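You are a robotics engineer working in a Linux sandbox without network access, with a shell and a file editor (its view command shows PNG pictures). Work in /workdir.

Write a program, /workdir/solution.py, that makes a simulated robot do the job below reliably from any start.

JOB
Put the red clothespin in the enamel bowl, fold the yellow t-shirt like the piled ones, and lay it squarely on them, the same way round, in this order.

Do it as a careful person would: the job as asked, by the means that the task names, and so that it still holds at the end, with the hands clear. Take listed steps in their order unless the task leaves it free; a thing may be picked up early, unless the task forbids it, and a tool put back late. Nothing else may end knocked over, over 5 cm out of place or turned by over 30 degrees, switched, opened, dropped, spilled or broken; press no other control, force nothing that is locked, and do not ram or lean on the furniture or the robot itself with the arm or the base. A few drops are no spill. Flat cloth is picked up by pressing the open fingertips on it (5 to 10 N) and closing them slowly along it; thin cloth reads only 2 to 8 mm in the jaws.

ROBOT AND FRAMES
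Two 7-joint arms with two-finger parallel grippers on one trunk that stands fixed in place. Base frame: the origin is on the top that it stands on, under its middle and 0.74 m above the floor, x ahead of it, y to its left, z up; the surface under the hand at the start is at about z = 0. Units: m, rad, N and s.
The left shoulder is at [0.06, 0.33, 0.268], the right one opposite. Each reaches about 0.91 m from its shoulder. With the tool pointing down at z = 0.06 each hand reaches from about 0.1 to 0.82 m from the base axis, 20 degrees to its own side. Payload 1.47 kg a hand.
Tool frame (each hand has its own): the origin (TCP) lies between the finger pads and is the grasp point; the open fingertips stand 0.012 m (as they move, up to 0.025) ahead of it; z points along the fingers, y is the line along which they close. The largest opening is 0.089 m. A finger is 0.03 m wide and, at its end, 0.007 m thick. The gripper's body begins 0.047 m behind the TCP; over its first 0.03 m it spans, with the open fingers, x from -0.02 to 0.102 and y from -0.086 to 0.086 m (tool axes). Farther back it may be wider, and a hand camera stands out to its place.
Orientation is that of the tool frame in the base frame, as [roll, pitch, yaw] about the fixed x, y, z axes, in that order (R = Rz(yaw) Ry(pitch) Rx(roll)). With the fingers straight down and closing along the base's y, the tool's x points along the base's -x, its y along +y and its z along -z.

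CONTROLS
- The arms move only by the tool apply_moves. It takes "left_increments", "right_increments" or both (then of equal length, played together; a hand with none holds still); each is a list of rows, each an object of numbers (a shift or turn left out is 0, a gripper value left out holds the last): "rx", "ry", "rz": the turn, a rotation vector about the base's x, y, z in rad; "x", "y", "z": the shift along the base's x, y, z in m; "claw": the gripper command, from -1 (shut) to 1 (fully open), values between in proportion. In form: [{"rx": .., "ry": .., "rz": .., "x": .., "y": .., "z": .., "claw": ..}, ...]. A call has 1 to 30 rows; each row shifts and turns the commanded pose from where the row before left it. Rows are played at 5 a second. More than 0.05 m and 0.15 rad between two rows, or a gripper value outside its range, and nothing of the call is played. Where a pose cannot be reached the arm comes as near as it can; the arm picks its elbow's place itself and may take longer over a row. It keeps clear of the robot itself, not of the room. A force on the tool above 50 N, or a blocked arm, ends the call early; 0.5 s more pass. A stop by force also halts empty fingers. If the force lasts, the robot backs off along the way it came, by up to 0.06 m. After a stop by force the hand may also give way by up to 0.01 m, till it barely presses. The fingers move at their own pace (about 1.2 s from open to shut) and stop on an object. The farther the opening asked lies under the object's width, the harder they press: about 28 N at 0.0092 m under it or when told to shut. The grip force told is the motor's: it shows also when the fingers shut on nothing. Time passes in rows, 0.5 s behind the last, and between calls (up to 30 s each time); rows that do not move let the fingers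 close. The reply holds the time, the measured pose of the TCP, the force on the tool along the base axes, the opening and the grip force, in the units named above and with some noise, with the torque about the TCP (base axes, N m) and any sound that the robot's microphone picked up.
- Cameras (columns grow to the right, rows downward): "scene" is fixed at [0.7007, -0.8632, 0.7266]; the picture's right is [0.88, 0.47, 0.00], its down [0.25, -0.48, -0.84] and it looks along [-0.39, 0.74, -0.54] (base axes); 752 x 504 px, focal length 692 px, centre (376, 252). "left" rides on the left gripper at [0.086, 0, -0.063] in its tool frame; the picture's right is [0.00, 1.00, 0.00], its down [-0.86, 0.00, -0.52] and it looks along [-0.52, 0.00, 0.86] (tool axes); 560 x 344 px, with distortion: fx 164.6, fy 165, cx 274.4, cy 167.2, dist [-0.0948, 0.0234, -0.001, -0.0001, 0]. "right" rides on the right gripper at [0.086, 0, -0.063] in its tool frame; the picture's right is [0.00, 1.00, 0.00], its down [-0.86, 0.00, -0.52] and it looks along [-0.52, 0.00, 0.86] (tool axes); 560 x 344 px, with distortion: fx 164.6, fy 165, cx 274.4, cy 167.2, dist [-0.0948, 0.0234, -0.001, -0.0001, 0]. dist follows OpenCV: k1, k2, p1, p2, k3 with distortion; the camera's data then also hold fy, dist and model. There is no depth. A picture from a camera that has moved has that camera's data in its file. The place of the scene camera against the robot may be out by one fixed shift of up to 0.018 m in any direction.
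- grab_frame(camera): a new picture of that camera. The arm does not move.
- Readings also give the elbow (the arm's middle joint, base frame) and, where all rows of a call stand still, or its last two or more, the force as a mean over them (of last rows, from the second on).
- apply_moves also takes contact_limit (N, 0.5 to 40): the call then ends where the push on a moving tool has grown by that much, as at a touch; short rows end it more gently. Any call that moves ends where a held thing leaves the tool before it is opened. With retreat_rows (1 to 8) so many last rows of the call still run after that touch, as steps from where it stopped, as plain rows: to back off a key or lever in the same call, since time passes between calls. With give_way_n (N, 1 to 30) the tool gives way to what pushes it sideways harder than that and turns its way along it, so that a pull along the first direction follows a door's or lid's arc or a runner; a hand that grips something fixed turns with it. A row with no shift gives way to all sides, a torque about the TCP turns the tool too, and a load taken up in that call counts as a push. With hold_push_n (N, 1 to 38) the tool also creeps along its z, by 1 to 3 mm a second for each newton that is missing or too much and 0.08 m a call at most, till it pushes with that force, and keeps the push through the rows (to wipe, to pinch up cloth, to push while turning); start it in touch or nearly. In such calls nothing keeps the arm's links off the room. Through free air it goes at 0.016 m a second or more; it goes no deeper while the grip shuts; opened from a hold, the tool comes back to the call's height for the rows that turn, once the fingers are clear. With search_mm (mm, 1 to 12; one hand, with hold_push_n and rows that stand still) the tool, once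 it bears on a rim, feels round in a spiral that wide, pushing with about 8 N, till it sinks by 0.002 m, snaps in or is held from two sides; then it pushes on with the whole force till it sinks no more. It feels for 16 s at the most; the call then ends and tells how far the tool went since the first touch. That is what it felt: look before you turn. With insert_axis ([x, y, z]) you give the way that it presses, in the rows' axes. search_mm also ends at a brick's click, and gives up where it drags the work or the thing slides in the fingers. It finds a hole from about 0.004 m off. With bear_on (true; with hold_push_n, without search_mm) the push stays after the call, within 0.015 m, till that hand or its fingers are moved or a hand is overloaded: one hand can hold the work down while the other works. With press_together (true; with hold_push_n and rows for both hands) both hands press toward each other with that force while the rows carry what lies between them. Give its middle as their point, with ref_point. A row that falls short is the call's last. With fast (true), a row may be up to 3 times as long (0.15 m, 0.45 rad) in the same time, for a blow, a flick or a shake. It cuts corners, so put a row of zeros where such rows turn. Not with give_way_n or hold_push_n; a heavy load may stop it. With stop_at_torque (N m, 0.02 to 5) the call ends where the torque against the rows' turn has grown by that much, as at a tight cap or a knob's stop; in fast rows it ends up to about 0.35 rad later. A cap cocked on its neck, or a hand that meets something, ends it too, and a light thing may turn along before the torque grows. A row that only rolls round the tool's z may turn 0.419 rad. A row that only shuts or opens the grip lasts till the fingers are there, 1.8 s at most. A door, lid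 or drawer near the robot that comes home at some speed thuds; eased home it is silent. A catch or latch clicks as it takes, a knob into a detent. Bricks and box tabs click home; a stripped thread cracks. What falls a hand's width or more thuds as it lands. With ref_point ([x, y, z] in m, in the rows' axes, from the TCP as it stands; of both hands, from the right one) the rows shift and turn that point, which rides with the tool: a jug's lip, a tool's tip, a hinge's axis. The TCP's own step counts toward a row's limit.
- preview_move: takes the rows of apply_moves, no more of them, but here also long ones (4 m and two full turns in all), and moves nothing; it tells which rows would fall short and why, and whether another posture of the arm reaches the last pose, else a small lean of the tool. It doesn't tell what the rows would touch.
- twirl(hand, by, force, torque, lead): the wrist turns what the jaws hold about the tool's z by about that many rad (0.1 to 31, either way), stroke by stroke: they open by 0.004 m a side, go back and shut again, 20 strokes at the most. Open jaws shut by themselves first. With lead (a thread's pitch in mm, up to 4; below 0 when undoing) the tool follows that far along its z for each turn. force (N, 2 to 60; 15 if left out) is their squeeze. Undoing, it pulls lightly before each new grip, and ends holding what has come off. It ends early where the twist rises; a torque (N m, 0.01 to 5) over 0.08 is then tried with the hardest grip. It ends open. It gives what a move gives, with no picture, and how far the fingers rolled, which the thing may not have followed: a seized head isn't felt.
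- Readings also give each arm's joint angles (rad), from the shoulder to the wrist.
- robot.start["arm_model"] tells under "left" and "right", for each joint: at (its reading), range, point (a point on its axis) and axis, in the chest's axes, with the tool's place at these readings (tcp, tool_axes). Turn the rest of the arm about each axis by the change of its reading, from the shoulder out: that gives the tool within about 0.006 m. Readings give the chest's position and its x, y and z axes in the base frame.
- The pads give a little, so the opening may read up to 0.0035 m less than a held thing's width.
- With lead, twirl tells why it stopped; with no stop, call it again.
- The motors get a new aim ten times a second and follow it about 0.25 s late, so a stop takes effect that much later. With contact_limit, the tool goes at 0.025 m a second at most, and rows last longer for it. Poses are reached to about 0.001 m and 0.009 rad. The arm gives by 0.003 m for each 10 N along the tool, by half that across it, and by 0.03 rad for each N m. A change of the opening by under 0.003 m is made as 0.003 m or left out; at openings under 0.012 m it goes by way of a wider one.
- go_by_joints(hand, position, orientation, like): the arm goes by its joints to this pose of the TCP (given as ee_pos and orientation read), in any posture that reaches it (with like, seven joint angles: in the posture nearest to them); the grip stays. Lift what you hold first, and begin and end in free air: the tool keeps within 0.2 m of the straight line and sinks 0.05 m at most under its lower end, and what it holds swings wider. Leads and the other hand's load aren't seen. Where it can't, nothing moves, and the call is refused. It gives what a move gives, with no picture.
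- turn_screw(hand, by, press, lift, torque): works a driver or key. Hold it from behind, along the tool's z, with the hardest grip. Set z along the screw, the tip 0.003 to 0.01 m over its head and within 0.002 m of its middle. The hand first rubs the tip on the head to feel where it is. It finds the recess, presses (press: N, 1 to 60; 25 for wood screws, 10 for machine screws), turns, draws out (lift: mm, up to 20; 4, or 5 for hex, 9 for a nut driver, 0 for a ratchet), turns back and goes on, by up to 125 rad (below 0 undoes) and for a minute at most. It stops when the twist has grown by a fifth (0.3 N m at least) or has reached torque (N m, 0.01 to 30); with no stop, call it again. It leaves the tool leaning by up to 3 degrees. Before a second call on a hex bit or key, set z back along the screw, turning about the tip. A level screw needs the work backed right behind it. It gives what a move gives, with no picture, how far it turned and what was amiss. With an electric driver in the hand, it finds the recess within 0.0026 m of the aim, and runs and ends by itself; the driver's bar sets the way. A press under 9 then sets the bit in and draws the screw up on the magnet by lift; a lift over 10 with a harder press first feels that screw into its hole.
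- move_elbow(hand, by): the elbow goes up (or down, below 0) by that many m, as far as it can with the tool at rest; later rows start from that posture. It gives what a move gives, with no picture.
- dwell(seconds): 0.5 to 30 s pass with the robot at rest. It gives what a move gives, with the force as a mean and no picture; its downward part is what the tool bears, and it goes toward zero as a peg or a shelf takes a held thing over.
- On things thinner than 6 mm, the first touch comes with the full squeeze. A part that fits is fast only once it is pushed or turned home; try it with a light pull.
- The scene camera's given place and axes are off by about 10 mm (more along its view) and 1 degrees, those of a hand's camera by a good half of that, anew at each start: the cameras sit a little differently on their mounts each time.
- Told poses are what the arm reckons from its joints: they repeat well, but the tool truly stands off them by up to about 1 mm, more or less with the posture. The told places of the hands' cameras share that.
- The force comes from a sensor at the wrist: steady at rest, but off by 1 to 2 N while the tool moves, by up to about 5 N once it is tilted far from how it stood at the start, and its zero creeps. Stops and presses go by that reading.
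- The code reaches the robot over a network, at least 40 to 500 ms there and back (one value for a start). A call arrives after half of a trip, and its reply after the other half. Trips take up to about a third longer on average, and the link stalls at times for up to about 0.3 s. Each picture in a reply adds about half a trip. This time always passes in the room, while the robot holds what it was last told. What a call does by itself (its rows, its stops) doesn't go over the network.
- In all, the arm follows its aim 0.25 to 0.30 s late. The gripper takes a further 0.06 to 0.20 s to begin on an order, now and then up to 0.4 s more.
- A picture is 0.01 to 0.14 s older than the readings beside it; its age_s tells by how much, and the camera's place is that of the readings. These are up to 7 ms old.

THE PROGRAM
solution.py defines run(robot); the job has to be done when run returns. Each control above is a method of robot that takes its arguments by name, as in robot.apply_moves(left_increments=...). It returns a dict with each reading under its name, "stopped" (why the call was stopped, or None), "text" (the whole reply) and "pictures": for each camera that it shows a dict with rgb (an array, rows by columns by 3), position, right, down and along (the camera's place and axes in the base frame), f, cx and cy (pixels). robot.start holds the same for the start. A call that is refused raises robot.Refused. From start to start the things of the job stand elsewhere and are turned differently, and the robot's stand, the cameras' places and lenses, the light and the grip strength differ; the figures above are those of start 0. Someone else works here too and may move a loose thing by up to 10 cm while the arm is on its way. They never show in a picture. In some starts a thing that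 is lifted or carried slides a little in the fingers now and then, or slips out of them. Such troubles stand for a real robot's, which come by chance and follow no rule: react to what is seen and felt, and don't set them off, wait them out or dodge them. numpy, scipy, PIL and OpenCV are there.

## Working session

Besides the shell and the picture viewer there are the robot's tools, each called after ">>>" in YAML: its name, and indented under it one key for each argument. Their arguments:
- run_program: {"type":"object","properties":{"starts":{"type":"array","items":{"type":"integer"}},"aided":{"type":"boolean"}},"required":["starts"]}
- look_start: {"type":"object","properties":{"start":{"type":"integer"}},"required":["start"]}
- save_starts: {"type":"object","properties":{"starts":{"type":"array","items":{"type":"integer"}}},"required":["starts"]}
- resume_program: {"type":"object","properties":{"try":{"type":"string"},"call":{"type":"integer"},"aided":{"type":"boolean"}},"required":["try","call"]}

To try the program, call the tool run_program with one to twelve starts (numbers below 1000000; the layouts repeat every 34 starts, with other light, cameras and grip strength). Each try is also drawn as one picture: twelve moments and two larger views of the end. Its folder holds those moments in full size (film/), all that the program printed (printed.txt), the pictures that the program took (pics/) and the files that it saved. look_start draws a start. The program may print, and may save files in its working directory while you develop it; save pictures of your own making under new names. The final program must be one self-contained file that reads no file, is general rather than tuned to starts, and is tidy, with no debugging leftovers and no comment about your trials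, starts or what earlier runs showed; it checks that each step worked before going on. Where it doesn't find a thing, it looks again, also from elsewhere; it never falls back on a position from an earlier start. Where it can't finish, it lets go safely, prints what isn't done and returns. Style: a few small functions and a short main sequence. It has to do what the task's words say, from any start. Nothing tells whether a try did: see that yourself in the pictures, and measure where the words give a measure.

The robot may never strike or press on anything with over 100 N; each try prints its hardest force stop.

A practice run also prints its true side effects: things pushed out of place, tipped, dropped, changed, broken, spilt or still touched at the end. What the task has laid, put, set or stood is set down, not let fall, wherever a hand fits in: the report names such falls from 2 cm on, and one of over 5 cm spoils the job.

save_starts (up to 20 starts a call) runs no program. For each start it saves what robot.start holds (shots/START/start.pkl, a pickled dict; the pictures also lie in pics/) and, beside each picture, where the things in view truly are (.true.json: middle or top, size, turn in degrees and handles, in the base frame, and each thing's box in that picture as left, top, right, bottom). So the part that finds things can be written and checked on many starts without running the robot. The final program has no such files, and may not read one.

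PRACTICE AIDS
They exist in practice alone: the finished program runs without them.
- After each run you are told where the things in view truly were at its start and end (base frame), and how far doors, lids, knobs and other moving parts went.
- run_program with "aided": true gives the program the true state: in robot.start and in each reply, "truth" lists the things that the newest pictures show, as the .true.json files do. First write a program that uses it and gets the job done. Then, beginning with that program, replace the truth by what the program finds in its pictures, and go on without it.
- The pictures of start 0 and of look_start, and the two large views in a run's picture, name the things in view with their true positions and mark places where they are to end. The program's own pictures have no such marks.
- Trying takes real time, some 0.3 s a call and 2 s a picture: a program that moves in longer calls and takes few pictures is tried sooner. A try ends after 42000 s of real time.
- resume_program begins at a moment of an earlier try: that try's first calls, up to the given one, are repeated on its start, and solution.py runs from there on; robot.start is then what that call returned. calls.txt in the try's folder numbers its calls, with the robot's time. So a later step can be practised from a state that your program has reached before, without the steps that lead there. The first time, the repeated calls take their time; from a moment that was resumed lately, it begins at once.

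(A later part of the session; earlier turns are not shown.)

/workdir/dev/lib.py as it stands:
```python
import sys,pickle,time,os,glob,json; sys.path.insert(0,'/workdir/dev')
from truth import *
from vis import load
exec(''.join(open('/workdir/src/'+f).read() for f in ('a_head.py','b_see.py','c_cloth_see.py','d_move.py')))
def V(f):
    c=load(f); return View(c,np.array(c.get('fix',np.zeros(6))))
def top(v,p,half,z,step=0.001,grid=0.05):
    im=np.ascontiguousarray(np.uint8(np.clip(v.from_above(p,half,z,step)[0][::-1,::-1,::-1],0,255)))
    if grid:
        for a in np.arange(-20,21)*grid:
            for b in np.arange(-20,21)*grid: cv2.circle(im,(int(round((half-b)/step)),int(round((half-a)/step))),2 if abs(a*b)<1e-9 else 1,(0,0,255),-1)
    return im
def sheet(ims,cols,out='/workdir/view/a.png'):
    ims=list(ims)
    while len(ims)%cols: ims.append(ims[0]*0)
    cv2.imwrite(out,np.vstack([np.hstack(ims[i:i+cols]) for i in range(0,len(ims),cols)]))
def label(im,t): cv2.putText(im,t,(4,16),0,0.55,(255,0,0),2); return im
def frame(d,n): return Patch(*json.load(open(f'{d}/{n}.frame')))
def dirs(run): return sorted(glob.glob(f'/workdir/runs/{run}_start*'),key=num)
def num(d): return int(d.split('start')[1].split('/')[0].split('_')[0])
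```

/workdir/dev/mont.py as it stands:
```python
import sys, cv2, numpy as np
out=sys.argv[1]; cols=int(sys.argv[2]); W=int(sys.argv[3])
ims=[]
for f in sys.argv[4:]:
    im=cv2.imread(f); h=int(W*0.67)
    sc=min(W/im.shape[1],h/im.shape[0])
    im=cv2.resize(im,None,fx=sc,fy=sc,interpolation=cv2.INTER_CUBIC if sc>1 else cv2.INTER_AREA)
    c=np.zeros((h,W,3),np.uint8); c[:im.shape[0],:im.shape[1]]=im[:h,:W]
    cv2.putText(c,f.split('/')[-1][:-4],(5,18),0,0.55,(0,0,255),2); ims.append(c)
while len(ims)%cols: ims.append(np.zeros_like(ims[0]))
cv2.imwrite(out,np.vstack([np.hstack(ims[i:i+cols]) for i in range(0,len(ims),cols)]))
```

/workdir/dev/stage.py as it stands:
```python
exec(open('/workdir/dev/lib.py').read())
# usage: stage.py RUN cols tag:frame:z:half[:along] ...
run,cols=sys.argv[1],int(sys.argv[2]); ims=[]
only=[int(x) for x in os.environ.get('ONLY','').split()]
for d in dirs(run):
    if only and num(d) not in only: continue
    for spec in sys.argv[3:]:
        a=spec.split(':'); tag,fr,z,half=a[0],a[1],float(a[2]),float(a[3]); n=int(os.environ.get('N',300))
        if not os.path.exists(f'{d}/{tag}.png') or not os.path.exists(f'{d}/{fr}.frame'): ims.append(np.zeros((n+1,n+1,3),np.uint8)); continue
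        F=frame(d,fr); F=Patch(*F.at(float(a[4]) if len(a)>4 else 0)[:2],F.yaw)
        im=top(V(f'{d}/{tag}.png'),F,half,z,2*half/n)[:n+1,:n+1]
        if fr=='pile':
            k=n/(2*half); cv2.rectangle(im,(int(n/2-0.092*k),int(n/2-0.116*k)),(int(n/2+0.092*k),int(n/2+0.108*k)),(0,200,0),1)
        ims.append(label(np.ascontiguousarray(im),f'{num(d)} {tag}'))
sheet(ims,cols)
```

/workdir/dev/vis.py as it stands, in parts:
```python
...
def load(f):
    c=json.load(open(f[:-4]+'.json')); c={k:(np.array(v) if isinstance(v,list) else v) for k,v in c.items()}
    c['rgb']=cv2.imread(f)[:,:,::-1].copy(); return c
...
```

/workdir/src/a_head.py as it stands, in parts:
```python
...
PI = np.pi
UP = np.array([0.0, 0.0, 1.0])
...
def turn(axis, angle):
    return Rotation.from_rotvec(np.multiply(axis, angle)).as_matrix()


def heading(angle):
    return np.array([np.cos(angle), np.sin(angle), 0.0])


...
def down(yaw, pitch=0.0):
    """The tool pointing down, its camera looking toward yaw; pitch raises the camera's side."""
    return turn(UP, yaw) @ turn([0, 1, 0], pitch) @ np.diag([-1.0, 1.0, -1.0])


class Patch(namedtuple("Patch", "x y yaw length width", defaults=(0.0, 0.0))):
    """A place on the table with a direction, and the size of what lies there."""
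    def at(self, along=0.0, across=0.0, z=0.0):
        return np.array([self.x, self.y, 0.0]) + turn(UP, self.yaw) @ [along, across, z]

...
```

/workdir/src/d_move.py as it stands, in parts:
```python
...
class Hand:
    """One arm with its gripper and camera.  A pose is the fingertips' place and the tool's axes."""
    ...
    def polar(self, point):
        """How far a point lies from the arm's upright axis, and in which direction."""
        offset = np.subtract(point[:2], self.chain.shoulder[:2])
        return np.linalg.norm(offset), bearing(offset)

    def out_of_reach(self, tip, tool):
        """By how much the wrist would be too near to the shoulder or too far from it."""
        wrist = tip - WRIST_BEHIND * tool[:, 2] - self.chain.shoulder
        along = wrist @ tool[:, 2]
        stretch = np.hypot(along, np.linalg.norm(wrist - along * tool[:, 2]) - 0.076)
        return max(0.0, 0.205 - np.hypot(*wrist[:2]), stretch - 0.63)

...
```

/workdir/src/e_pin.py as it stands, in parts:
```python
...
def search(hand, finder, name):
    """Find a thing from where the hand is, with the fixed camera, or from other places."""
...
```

View /workdir/view/a.png

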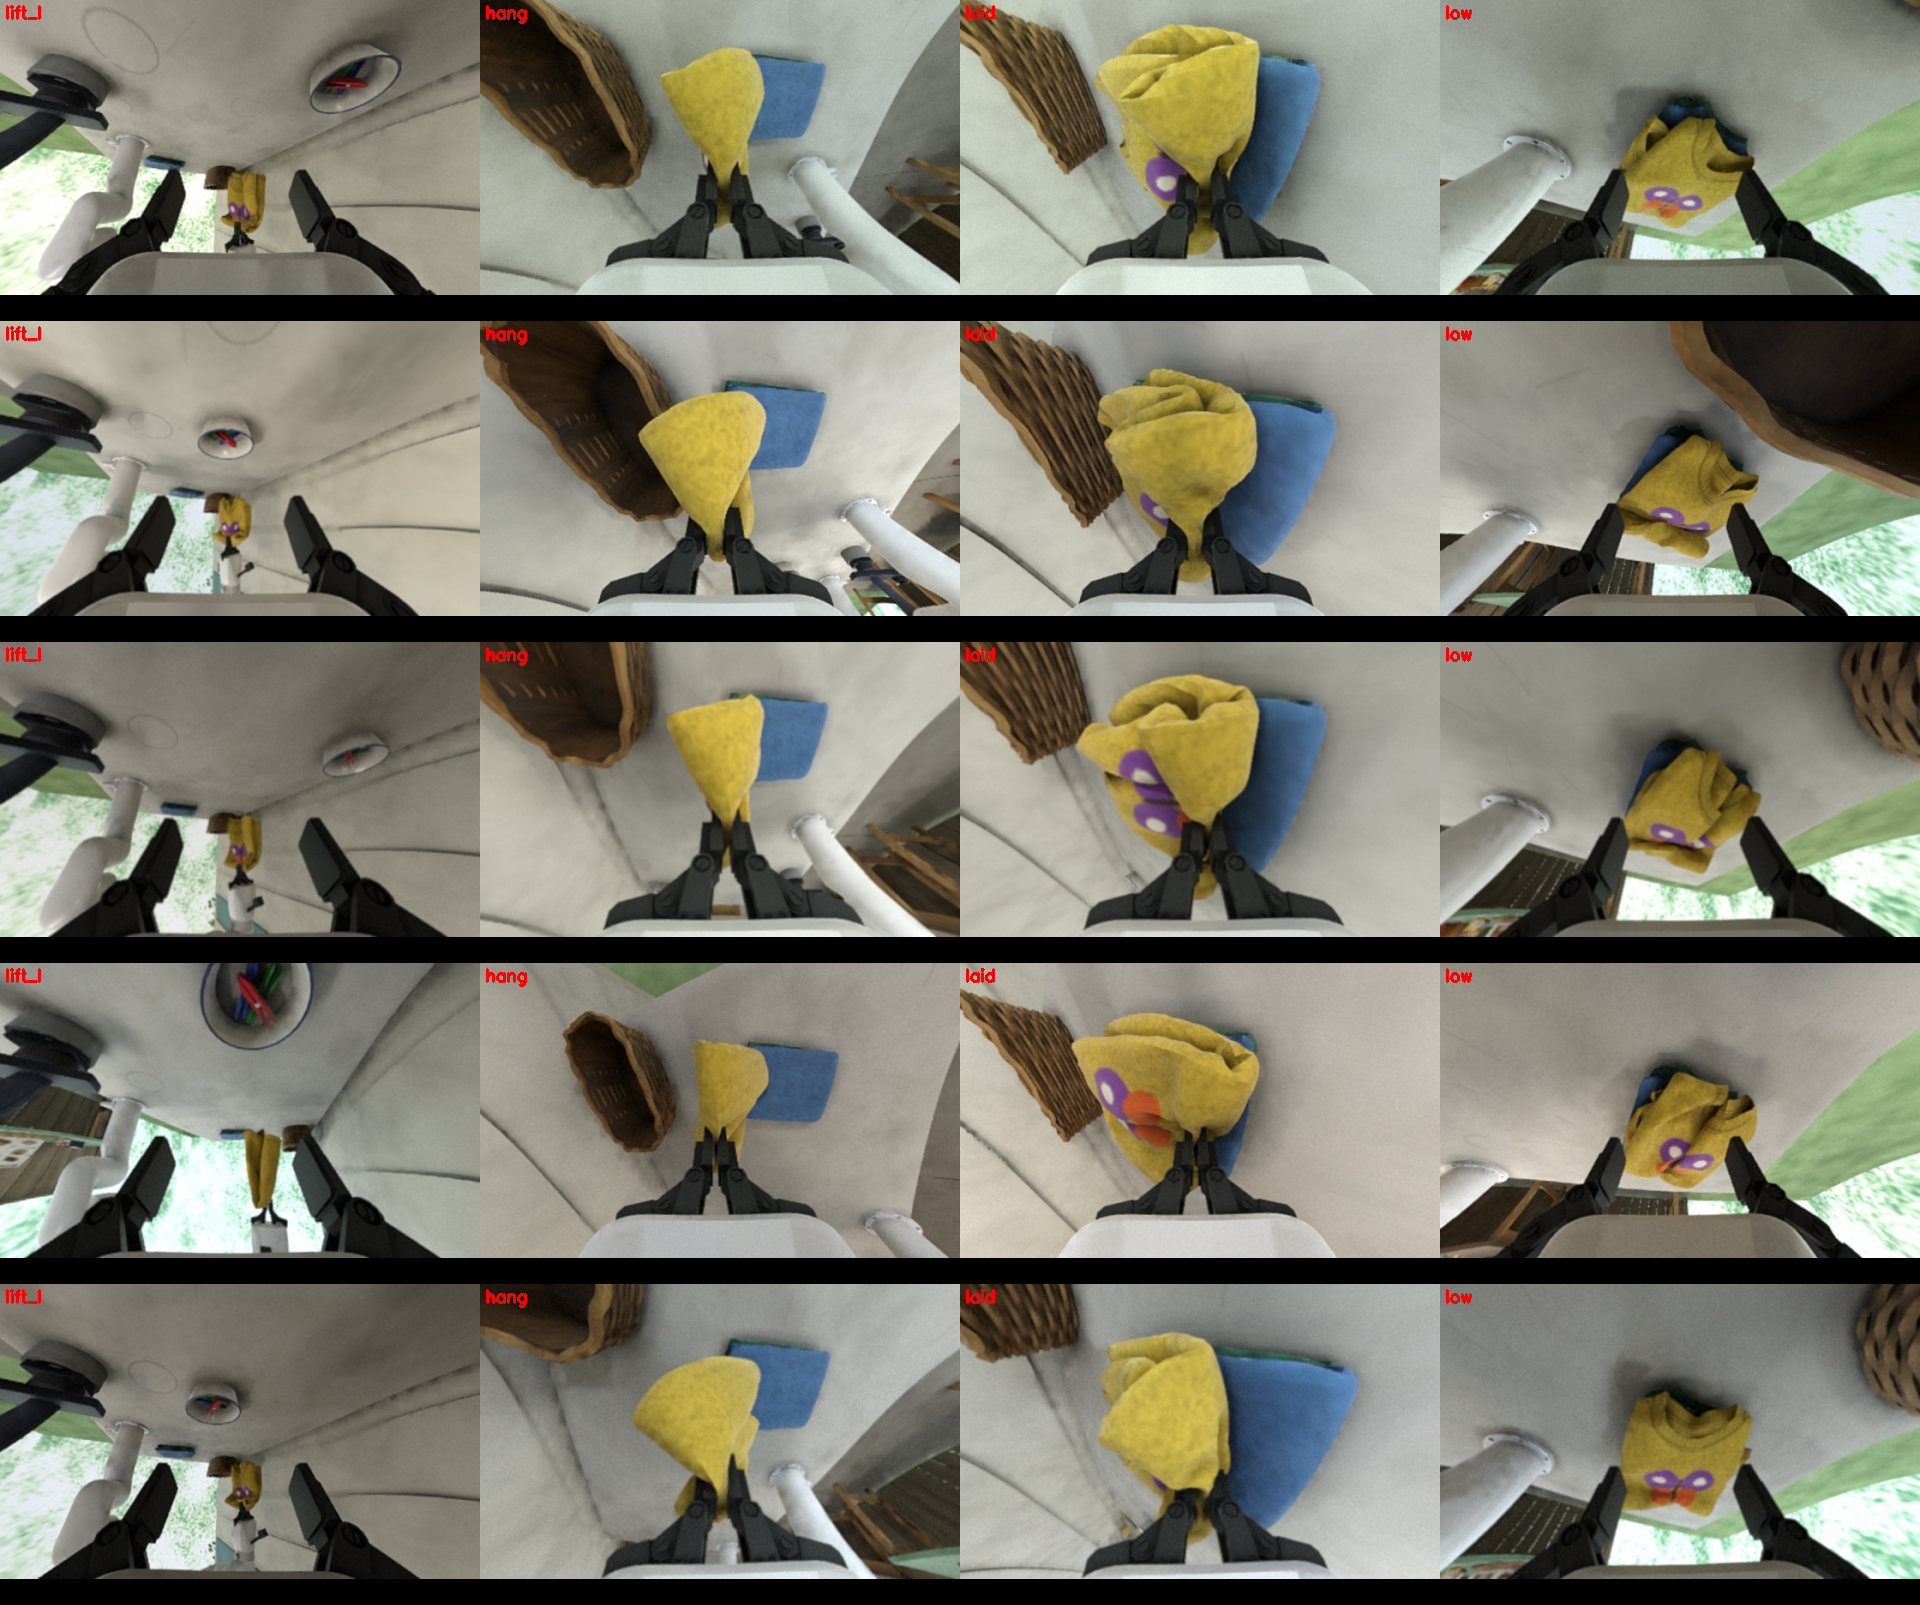

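```bash
cd /workdir; N=320 python3 dev/stage.py 012 6 pack:pack:0.012:0.16 end:pile:0.052:0.16; which gcc cc g++ clang; python3 -c "import numba" ; python3 -c "import mujoco"; for d in runs/012_start*; do echo $d $(grep hold_push $d/log.txt | grep -o "gap=[0-9.]*" | tr '\n' ' '); done
```

```text
runs/012_start0 gap=0.0036 gap=0.0032 gap=0.0036 gap=0.0101
runs/012_start1 gap=0.0031 gap=0.0029 gap=0.0023 gap=0.0088
runs/012_start13 gap=0.0032 gap=0.0028 gap=0.0036 gap=0.0052
runs/012_start14 gap=0.0032 gap=0.0021 gap=0.0032 gap=0.0071
runs/012_start18 gap=0.0032 gap=0.0029 gap=0.0023 gap=0.01
runs/012_start19 gap=0.0033 gap=0.0029 gap=0.0891 gap=0.0033 gap=0.0112
runs/012_start2 gap=0.0031 gap=0.0029 gap=0.0036 gap=0.0113
runs/012_start22 gap=0.0045 gap=0.002 gap=0.0887 gap=0.0027 gap=0.0127
runs/012_start24 gap=0.0031 gap=0.0027 gap=0.0887 gap=0.0041 gap=0.0133
runs/012_start31 gap=0.0036 gap=0.0023 gap=0.0888 gap=0.0032 gap=0.0096
runs/012_start7 gap=0.0028 gap=0.0032 gap=0.0888 gap=0.0032 gap=0.008
runs/012_start9 gap=0.004 gap=0.0029 gap=0.0033 gap=0.0097which: no gcc in (/usr/local/sbin:/usr/local/bin:/usr/sbin:/usr/bin:/sbin:/bin)
which: no cc in (/usr/local/sbin:/usr/local/bin:/usr/sbin:/usr/bin:/sbin:/bin)
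which: no g++ in (/usr/local/sbin:/usr/local/bin:/usr/sbin:/usr/bin:/sbin:/bin)
which: no clang in (/usr/local/sbin:/usr/local/bin:/usr/sbin:/usr/bin:/sbin:/bin)
Traceback (most recent call last):
  File "<string>", line 1, in <module>
    import numba
ModuleNotFoundError: No module named 'numba'
```

View /workdir/view/a.png

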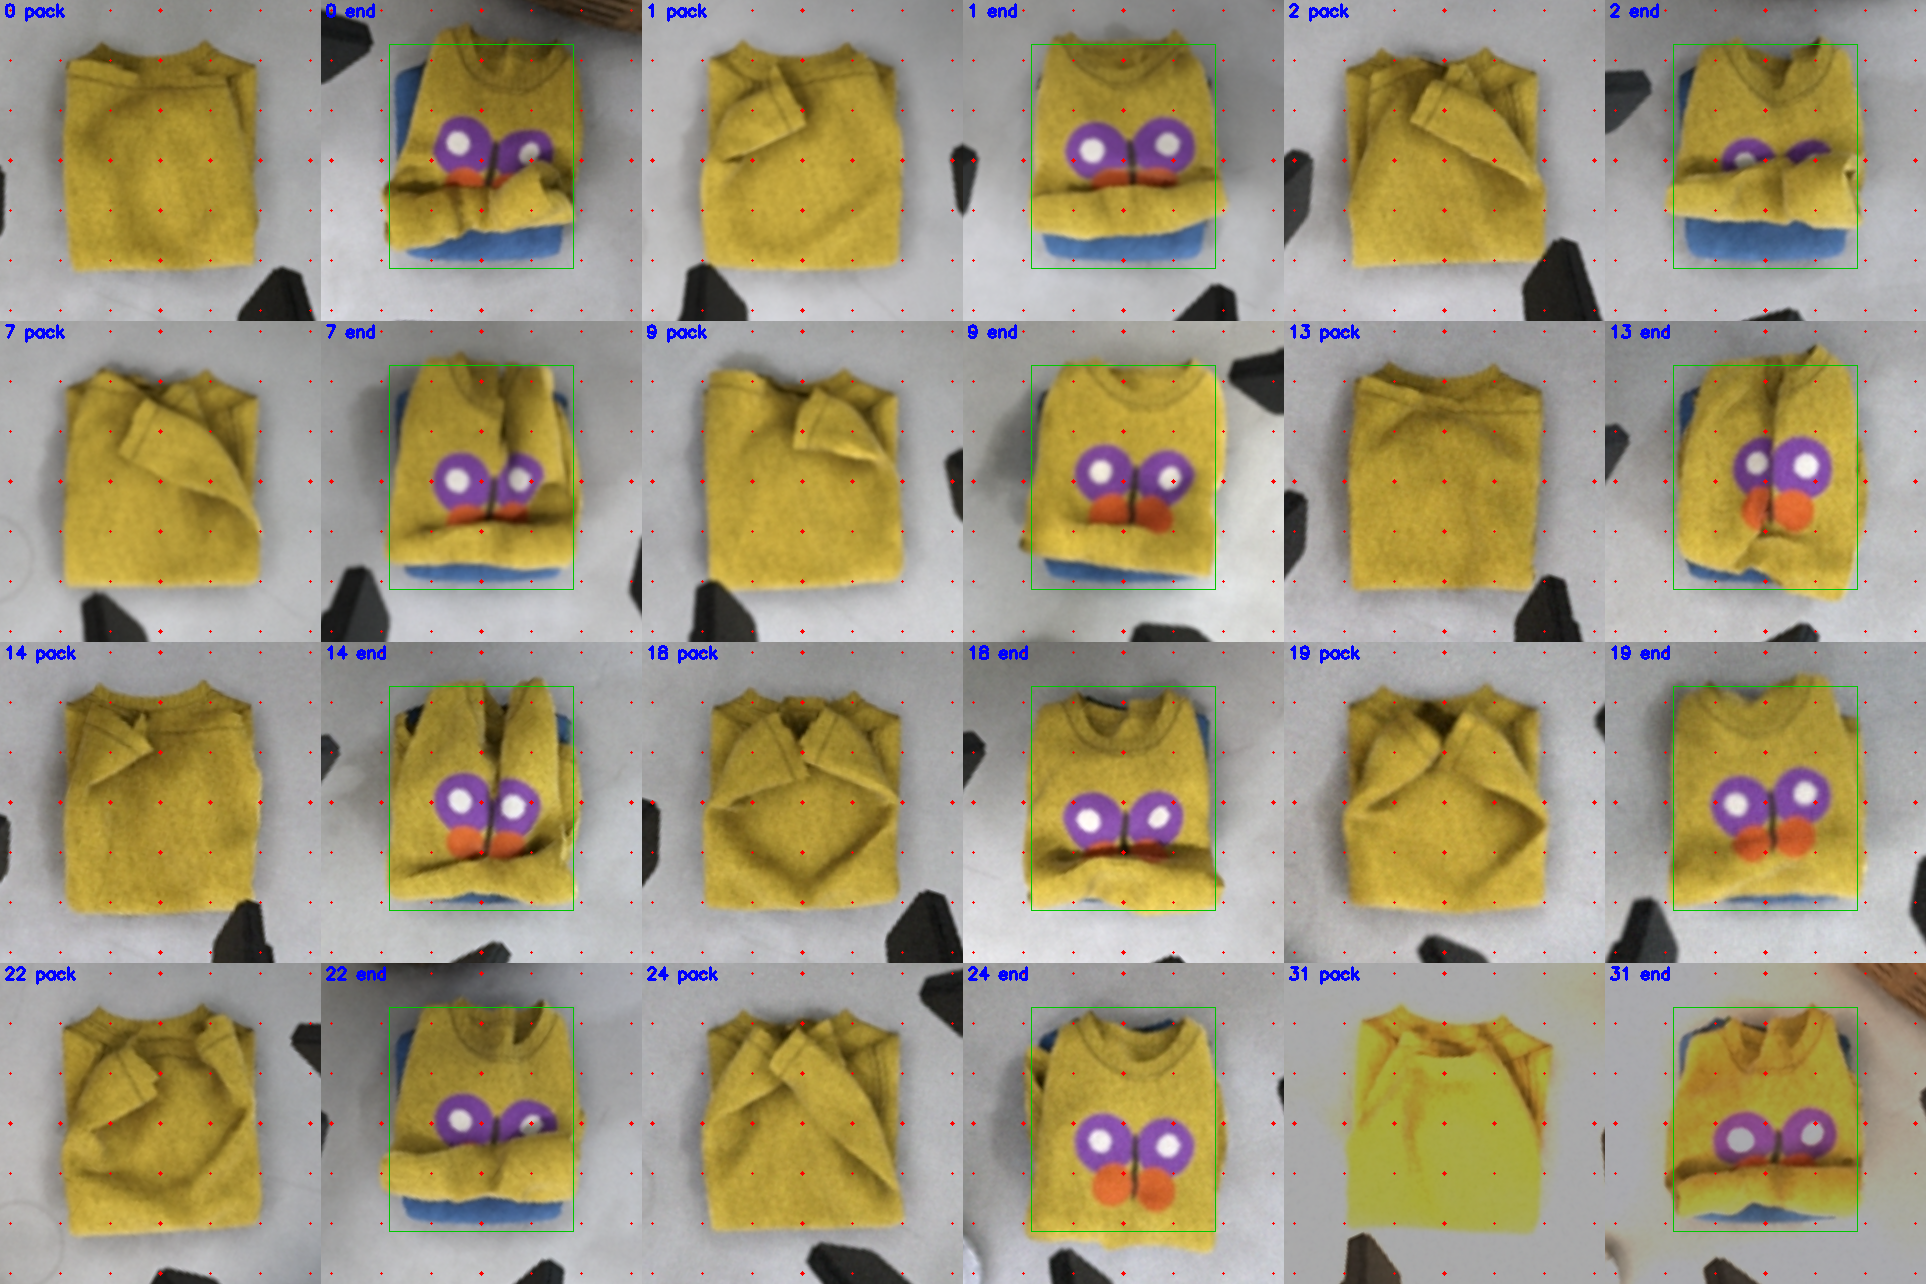

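```bash
cd /workdir; python3 dev/mont.py view/a.png 4 480 $(for s in 13 0 22 19 9; do for t in hgrip half_l half_s hend; do echo runs/012_start$s/$t.png; done; done); for s in 13 0 22 19 9 14; do grep -B1 "pic hend" runs/012_start$s/log.txt | head -1 | cut -c1-120; cat runs/012_start$s/strip2.frame; echo; done
```

```text
[91.8 1676] R play 6 {} tip=[ 0.573 -0.043  0.024] z=[-0.29 -0.29 -0.91] f=[0.0, -0.2, 0.6] gap=0.0036 g=2.6 q=[ 0.4  1.
[0.2900831685402564, -0.3260867151545189, 0.786703571657676, 0.4240000000000005, 0.18125000000000027]
[84.0 1761] R play 6 {} tip=[ 0.592 -0.066  0.023] z=[-0.2  -0.21 -0.96] f=[-0.3, 0.2, 0.3] gap=0.0032 g=3.3 q=[ 0.4  0.
[0.31265573471658864, -0.35165575479129885, 0.7949322912743324, 0.42400000000000054, 0.18333333333333351]
[115.5 2546] R play 6 {} tip=[ 0.562 -0.297  0.023] z=[-0.27  0.11 -0.96] f=[-0.3, 0.2, 0.5] gap=0.0027 g=9.5 q=[ 0.4  0
[0.18779975907957094, -0.1546612342061054, -0.3651426177276061, 0.4227899139031337, 0.18539227369791375]
[99.1 1897] R play 6 {} tip=[ 0.566 -0.254  0.022] z=[-0.29  0.07 -0.95] f=[-0.7, -0.1, 0.3] gap=0.0029 g=7.8 q=[ 0.7  0
[0.17726756323847861, -0.15757687505769513, -0.24334192276101815, 0.4184599087684905, 0.1849472534930117]
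[113.1 2413] R play 6 {} tip=[ 0.617 -0.105  0.022] z=[-0.3   0.01 -0.95] f=[0.0, 0.4, 0.3] gap=0.0029 g=10.7 q=[ 0.5  0
[0.21719507907596947, -0.09998505107239399, -0.012403042508318984, 0.4240000000000004, 0.18333333333333351]
[95.3 1844] R play 6 {} tip=[ 0.585 -0.047  0.023] z=[-0.2  -0.22 -0.96] f=[0.3, -0.3, 0.5] gap=0.0032 g=3.6 q=[ 0.4  0.
[0.31445669402731924, -0.3408105507704543, 0.8289203015938537, 0.4220000000000004, 0.18125000000000016]
```

View /workdir/view/a.png

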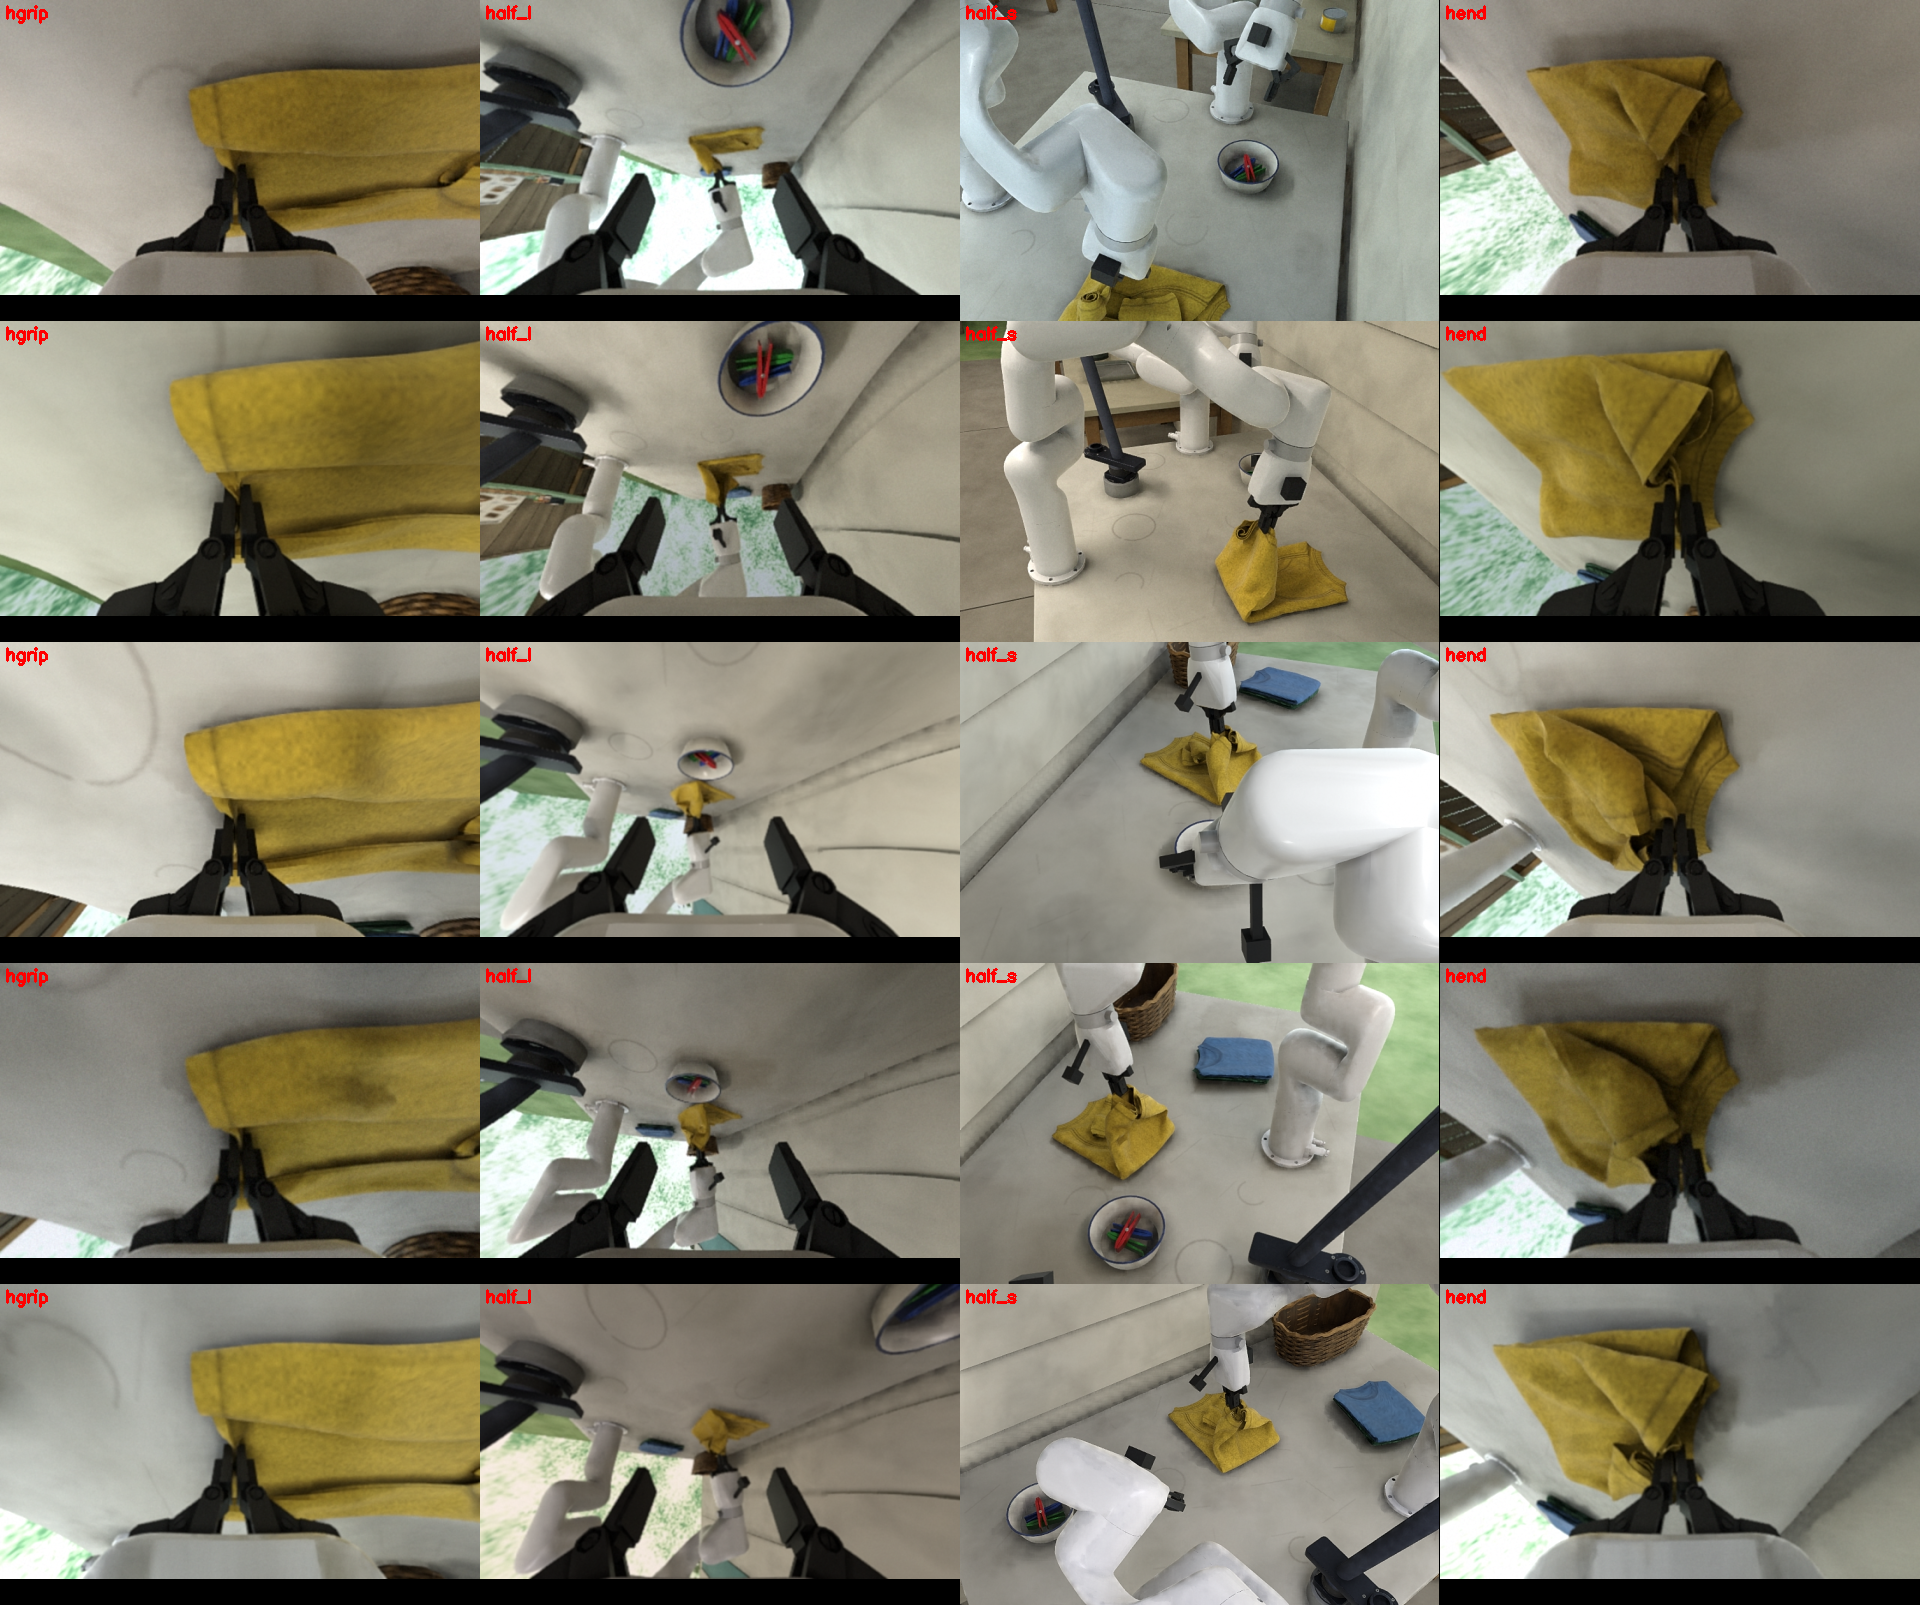

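```bash
cd /workdir
cat dev/truth.py dev/mock.py dev/mock_cloth.py; python3 -c "import mujoco; print(mujoco.__version__)"
```

```text
import json,numpy as np
def truth(i):
    th={}
    for c in ['scene','left','right']:
        for t in json.load(open(f'/workdir/shots/{i%34}/pics/000_{c}.true.json'))['things']: th[t['name']]=t
    return th
def shirt(th):
    t=th['yellow t-shirt']; c=np.array(t['own_corners']); o=(c[0]+c[1])/2; d=np.array(t['neck'])-o
    return o[:2],np.arctan2(d[1],d[0])
"kinematic stand-in for the robot, to catch errors before a slow run"
import sys,os,pickle,json,numpy as np,cv2
sys.path.insert(0,'/workdir/dev')
from truth import truth,shirt
from scipy.spatial.transform import Rotation as Rot
os.makedirs('/tmp/mock',exist_ok=True)
src=open('/workdir/solution.py').read()
K={0:(0.77,-0.472,61),1:(0.264,-0.63,32),2:(0.758,-0.48,45),4:(0.274,-0.611,-19),7:(0.287,-0.61,5),9:(0.291,-0.481,-14),11:(0.636,-0.456,77),13:(0.664,-0.533,27),14:(0.717,-0.477,36),15:(0.719,-0.487,16),18:(0.648,-0.485,32),19:(0.267,-0.59,15),20:(0.692,-0.55,57),21:(0.237,-0.518,-5),22:(0.365,-0.719,-16),23:(0.685,-0.475,14),24:(0.2,-0.59,-11),26:(0.713,-0.526,17)}
if os.path.exists('/workdir/dev/piles.json'): K.update({int(k):v for k,v in json.load(open('/workdir/dev/piles.json')).items()})
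class Mock:
    class Refused(Exception): pass
    def __init__(s,i,ns):
        s.start=pickle.load(open(f'/workdir/shots/{i}/start.pkl','rb')); s.s=dict(s.start); s.ns=ns; s.arm={h:ns['Chain'](s.start,h) for h in('left','right')}; s.shut={'left':0,'right':0}
    def set(s,h,p,R,q,what):
        c,q=s.arm[h].solve(np.array(p),R,np.array(q)); x,Q,_,_=s.arm[h].forward(np.array(q)); e=np.linalg.norm(np.r_[x-p,0.3*Rot.from_matrix(R@Q.T).as_rotvec()])
        if e>0.003:
            import traceback; print('  IK',what,[f.name for f in traceback.extract_stack()[2:-2]],h,np.round(p,2),round(e,3),np.round(q,1))
        s.s[h+'_ee_pos']=list(p); s.s[h+'_orientation']=list(Rot.from_matrix(R).as_euler('xyz')); s.s[h+'_joint angles']=q
    def apply_moves(s,**kw):
        for h in('left','right'):
            rows=kw.get(h+'_increments',[]); assert len(rows)<=30
            for r in rows:
                d=np.array([r.get(k,0) for k in 'xyz']); w=np.array([r.get('r'+k,0) for k in 'xyz']); assert np.linalg.norm(d)<=0.05 and np.linalg.norm(w)<=0.15
                s.set(h,s.s[h+'_ee_pos']+d,(Rot.from_rotvec(w)*Rot.from_euler('xyz',s.s[h+'_orientation'])).as_matrix(),s.s[h+'_joint angles'],'row'); s.s['clock']+=0.2
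                if 'claw' in r: s.s[h+'_finger_gap']=max(0.008,(r['claw']+1)*0.0445)
        s.s['clock']+=0.7; return dict(s.s)
    def go_by_joints(s,hand,position,orientation,like=None):
        s.set(hand,np.array(position),Rot.from_euler('xyz',orientation).as_matrix(),like,'fly'); s.s['clock']+=3; return dict(s.s)
    def grab_frame(s,camera): return dict(pictures={camera:s.start['pictures'][camera]})
    def dwell(s,seconds): return dict(s.s)
os.chdir('/tmp/mock')
for i in map(int,sys.argv[1:]):
    ns={}; exec(src,ns); P=ns['Patch']; th=truth(i); o,y=shirt(th); m=Mock(i,ns)
    def patch(t): return P(*t['centre'][:2],np.radians(t['yaw']))
    st=dict(pin=patch(th['red clothespin'])); bowl=patch(th['enamel bowl']); S=P(*o,y); k=K.get(i); pile=P(k[0],k[1],np.radians(k[2]),0.212,0.18) if k else P(*S.at(0.1,-0.42)[:2],y,0.212,0.18)
    f=ns['set_pin_in_bowl']
    def setpin(h): f(h); st['pin']=bowl
    ns.update(find_pin=lambda v:st['pin'],find_bowl=lambda v:bowl,set_pin_in_bowl=setpin,find_shirt=lambda v,*a:S,fit_shirt_and_camera=lambda v,s:(S,np.zeros(6)),find_pile=lambda v:pile)
    if os.path.exists('/workdir/dev/mock_cloth.py'): exec(open('/workdir/dev/mock_cloth.py').read())
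    print('start',i); ns['run'](m); print('  clock',round(m.s['clock']))
def _cp(view,near,z):
    L=0.44 if z<0.01 else 0.22
    U,W=np.meshgrid(np.arange(-L/2,L/2,0.004),np.arange(-0.09,0.09,0.004)); return np.c_[U.ravel(),W.ravel()]@ns['turn'](ns['UP'],near.yaw)[:2,:2].T+near[:2]
ns['cloth_points']=_cp
3.10.0
```

```bash
cd /workdir; cat > dev/t_reach.py <<'E'
exec(open('/workdir/dev/lib.py').read())
K={0:(0.77,-0.472,61),1:(0.264,-0.63,32),2:(0.758,-0.48,45),4:(0.274,-0.611,-19),7:(0.287,-0.61,5),9:(0.291,-0.481,-14),11:(0.636,-0.456,77),13:(0.664,-0.533,27),14:(0.717,-0.477,36),15:(0.719,-0.487,16),18:(0.648,-0.485,32),19:(0.267,-0.59,15),20:(0.692,-0.55,57),21:(0.237,-0.518,-5),22:(0.365,-0.719,-16),23:(0.685,-0.475,14),24:(0.2,-0.59,-11),26:(0.713,-0.526,17)}
class R: pass
for i,k in K.items():
    r=R(); r.start=pickle.load(open(f'/workdir/shots/{i}/start.pkl','rb')); h=Hand(r,'right'); p=Patch(k[0],k[1],np.radians(k[2]))
    s=''
    for lean in (0,0.3,0.6,0.8,1.0):
        T=turn(heading(p.yaw+PI/2),-lean)@down(p.yaw-1.5*PI)
        s+=' | %.1f: '%lean+' '.join('%.3f'%h.out_of_reach(p.at(u,0,z),T) for u,z in ((0.12,0.2),(0.02,0.15),(-0.04,0.06)))
    print(i,np.round(h.chain.shoulder,2),'%.2f %4d'%(h.polar(p)[0],np.degrees(p.yaw-h.polar(p)[1])),s)
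E
python3 dev/t_reach.py
```

```text
0 [ 0.06 -0.33  0.27] 0.72   72  | 0.0: 0.093 0.042 0.010 | 0.3: 0.057 0.017 0.000 | 0.6: 0.026 0.000 0.000 | 0.8: 0.009 0.000 0.000 | 1.0: 0.000 0.000 0.000
1 [ 0.06 -0.33  0.27] 0.36   87  | 0.0: 0.000 0.000 0.000 | 0.3: 0.000 0.000 0.000 | 0.6: 0.000 0.000 0.000 | 0.8: 0.000 0.000 0.000 | 1.0: 0.000 0.000 0.000
2 [ 0.06 -0.33  0.27] 0.71   57  | 0.0: 0.108 0.037 0.000 | 0.3: 0.055 0.000 0.000 | 0.6: 0.008 0.000 0.000 | 0.8: 0.000 0.000 0.000 | 1.0: 0.000 0.000 0.000
4 [ 0.06 -0.33  0.27] 0.35   33  | 0.0: 0.000 0.000 0.000 | 0.3: 0.000 0.000 0.000 | 0.6: 0.000 0.000 0.000 | 0.8: 0.000 0.000 0.000 | 1.0: 0.000 0.000 0.007
7 [ 0.06 -0.33  0.27] 0.36   55  | 0.0: 0.000 0.000 0.000 | 0.3: 0.000 0.000 0.000 | 0.6: 0.000 0.000 0.000 | 0.8: 0.000 0.000 0.000 | 1.0: 0.000 0.000 0.000
9 [ 0.06 -0.33  0.27] 0.28   19  | 0.0: 0.000 0.000 0.000 | 0.3: 0.000 0.000 0.038 | 0.6: 0.000 0.049 0.092 | 0.8: 0.000 0.080 0.111 | 1.0: 0.028 0.100 0.114
11 [ 0.06 -0.33  0.27] 0.59   89  | 0.0: 0.000 0.000 0.000 | 0.3: 0.000 0.000 0.000 | 0.6: 0.000 0.000 0.000 | 0.8: 0.000 0.000 0.000 | 1.0: 0.000 0.000 0.000
13 [ 0.06 -0.33  0.27] 0.64   45  | 0.0: 0.052 0.000 0.000 | 0.3: 0.000 0.000 0.000 | 0.6: 0.000 0.000 0.000 | 0.8: 0.000 0.000 0.000 | 1.0: 0.000 0.000 0.000
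14 [ 0.06 -0.33  0.27] 0.67   48  | 0.0: 0.082 0.000 0.000 | 0.3: 0.020 0.000 0.000 | 0.6: 0.000 0.000 0.000 | 0.8: 0.000 0.000 0.000 | 1.0: 0.000 0.000 0.000
15 [ 0.06 -0.33  0.27] 0.68   29  | 0.0: 0.107 0.008 0.000 | 0.3: 0.032 0.000 0.000 | 0.6: 0.000 0.000 0.000 | 0.8: 0.000 0.000 0.000 | 1.0: 0.000 0.000 0.000
18 [ 0.06 -0.33  0.27] 0.61   46  | 0.0: 0.022 0.000 0.000 | 0.3: 0.000 0.000 0.000 | 0.6: 0.000 0.000 0.000 | 0.8: 0.000 0.000 0.000 | 1.0: 0.000 0.000 0.000
19 [ 0.06 -0.33  0.27] 0.33   66  | 0.0: 0.000 0.000 0.000 | 0.3: 0.000 0.000 0.000 | 0.6: 0.000 0.000 0.000 | 0.8: 0.000 0.000 0.000 | 1.0: 0.000 0.000 0.000
20 [ 0.06 -0.33  0.27] 0.67   76  | 0.0: 0.034 0.000 0.000 | 0.3: 0.002 0.000 0.000 | 0.6: 0.000 0.000 0.000 | 0.8: 0.000 0.000 0.000 | 1.0: 0.000 0.000 0.000
21 [ 0.06 -0.33  0.27] 0.26   41  | 0.0: 0.000 0.000 0.000 | 0.3: 0.000 0.000 0.019 | 0.6: 0.000 0.023 0.033 | 0.8: 0.000 0.032 0.028 | 1.0: 0.014 0.032 0.017
22 [ 0.06 -0.33  0.27] 0.49   35  | 0.0: 0.000 0.000 0.000 | 0.3: 0.000 0.000 0.000 | 0.6: 0.000 0.000 0.000 | 0.8: 0.000 0.000 0.000 | 1.0: 0.000 0.000 0.000
23 [ 0.06 -0.33  0.27] 0.64   27  | 0.0: 0.075 0.000 0.000 | 0.3: 0.000 0.000 0.000 | 0.6: 0.000 0.000 0.000 | 0.8: 0.000 0.000 0.000 | 1.0: 0.000 0.000 0.000
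24 [ 0.06 -0.33  0.27] 0.30   50  | 0.0: 0.000 0.000 0.000 | 0.3: 0.000 0.000 0.000 | 0.6: 0.000 0.000 0.000 | 0.8: 0.000 0.000 0.000 | 1.0: 0.000 0.000 0.000
26 [ 0.06 -0.33  0.27] 0.68   33  | 0.0: 0.107 0.011 0.000 | 0.3: 0.034 0.000 0.000 | 0.6: 0.000 0.000 0.000 | 0.8: 0.000 0.000 0.000 | 1.0: 0.000 0.000 0.000
```

```bash
cd /workdir; cat > dev/t_hang.py <<'E'
exec(open('/workdir/dev/lib.py').read())
import re
run=sys.argv[1]; ims=[]
for d in dirs(run):
    L=open(d+'/log.txt').read().split('\n')
    for tag,key in (('lift_s','lift_l'),('lift_l','lift_l')):
        i=[k for k,l in enumerate(L) if l.startswith('pic '+key)][0]
        tip=np.array(re.search(r'tip=\[([^\]]*)\]',L[i-1]).group(1).split(),float)
        v=V(f'{d}/{tag}.png'); to=tip-v.place; to[2]=0; to/=np.linalg.norm(to); r=np.cross(to,UP)
        a,b=np.meshgrid(np.arange(-0.12,0.12,0.001),np.arange(0.06,-0.24,-0.001))
        pts=tip+a[...,None]*r+b[...,None]*UP
        px=cv2.projectPoints(((pts-v.place)@v.axes).reshape(-1,3),np.zeros(3),np.zeros(3),v.lens,v.dist)[0].reshape(*a.shape,2).astype(np.float32)
        im=np.ascontiguousarray(np.uint8(np.clip(cv2.remap(v.rgb,px[...,0],px[...,1],cv2.INTER_LINEAR),0,255))[...,::-1])
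        for k in (60,160,210,260): cv2.line(im,(0,k),(240,k),(0,0,255),1)
        ims.append(label(im,f'{num(d)}'))
sheet(ims,8)
E
python3 dev/t_hang.py 012
```

```text
(no output)
```

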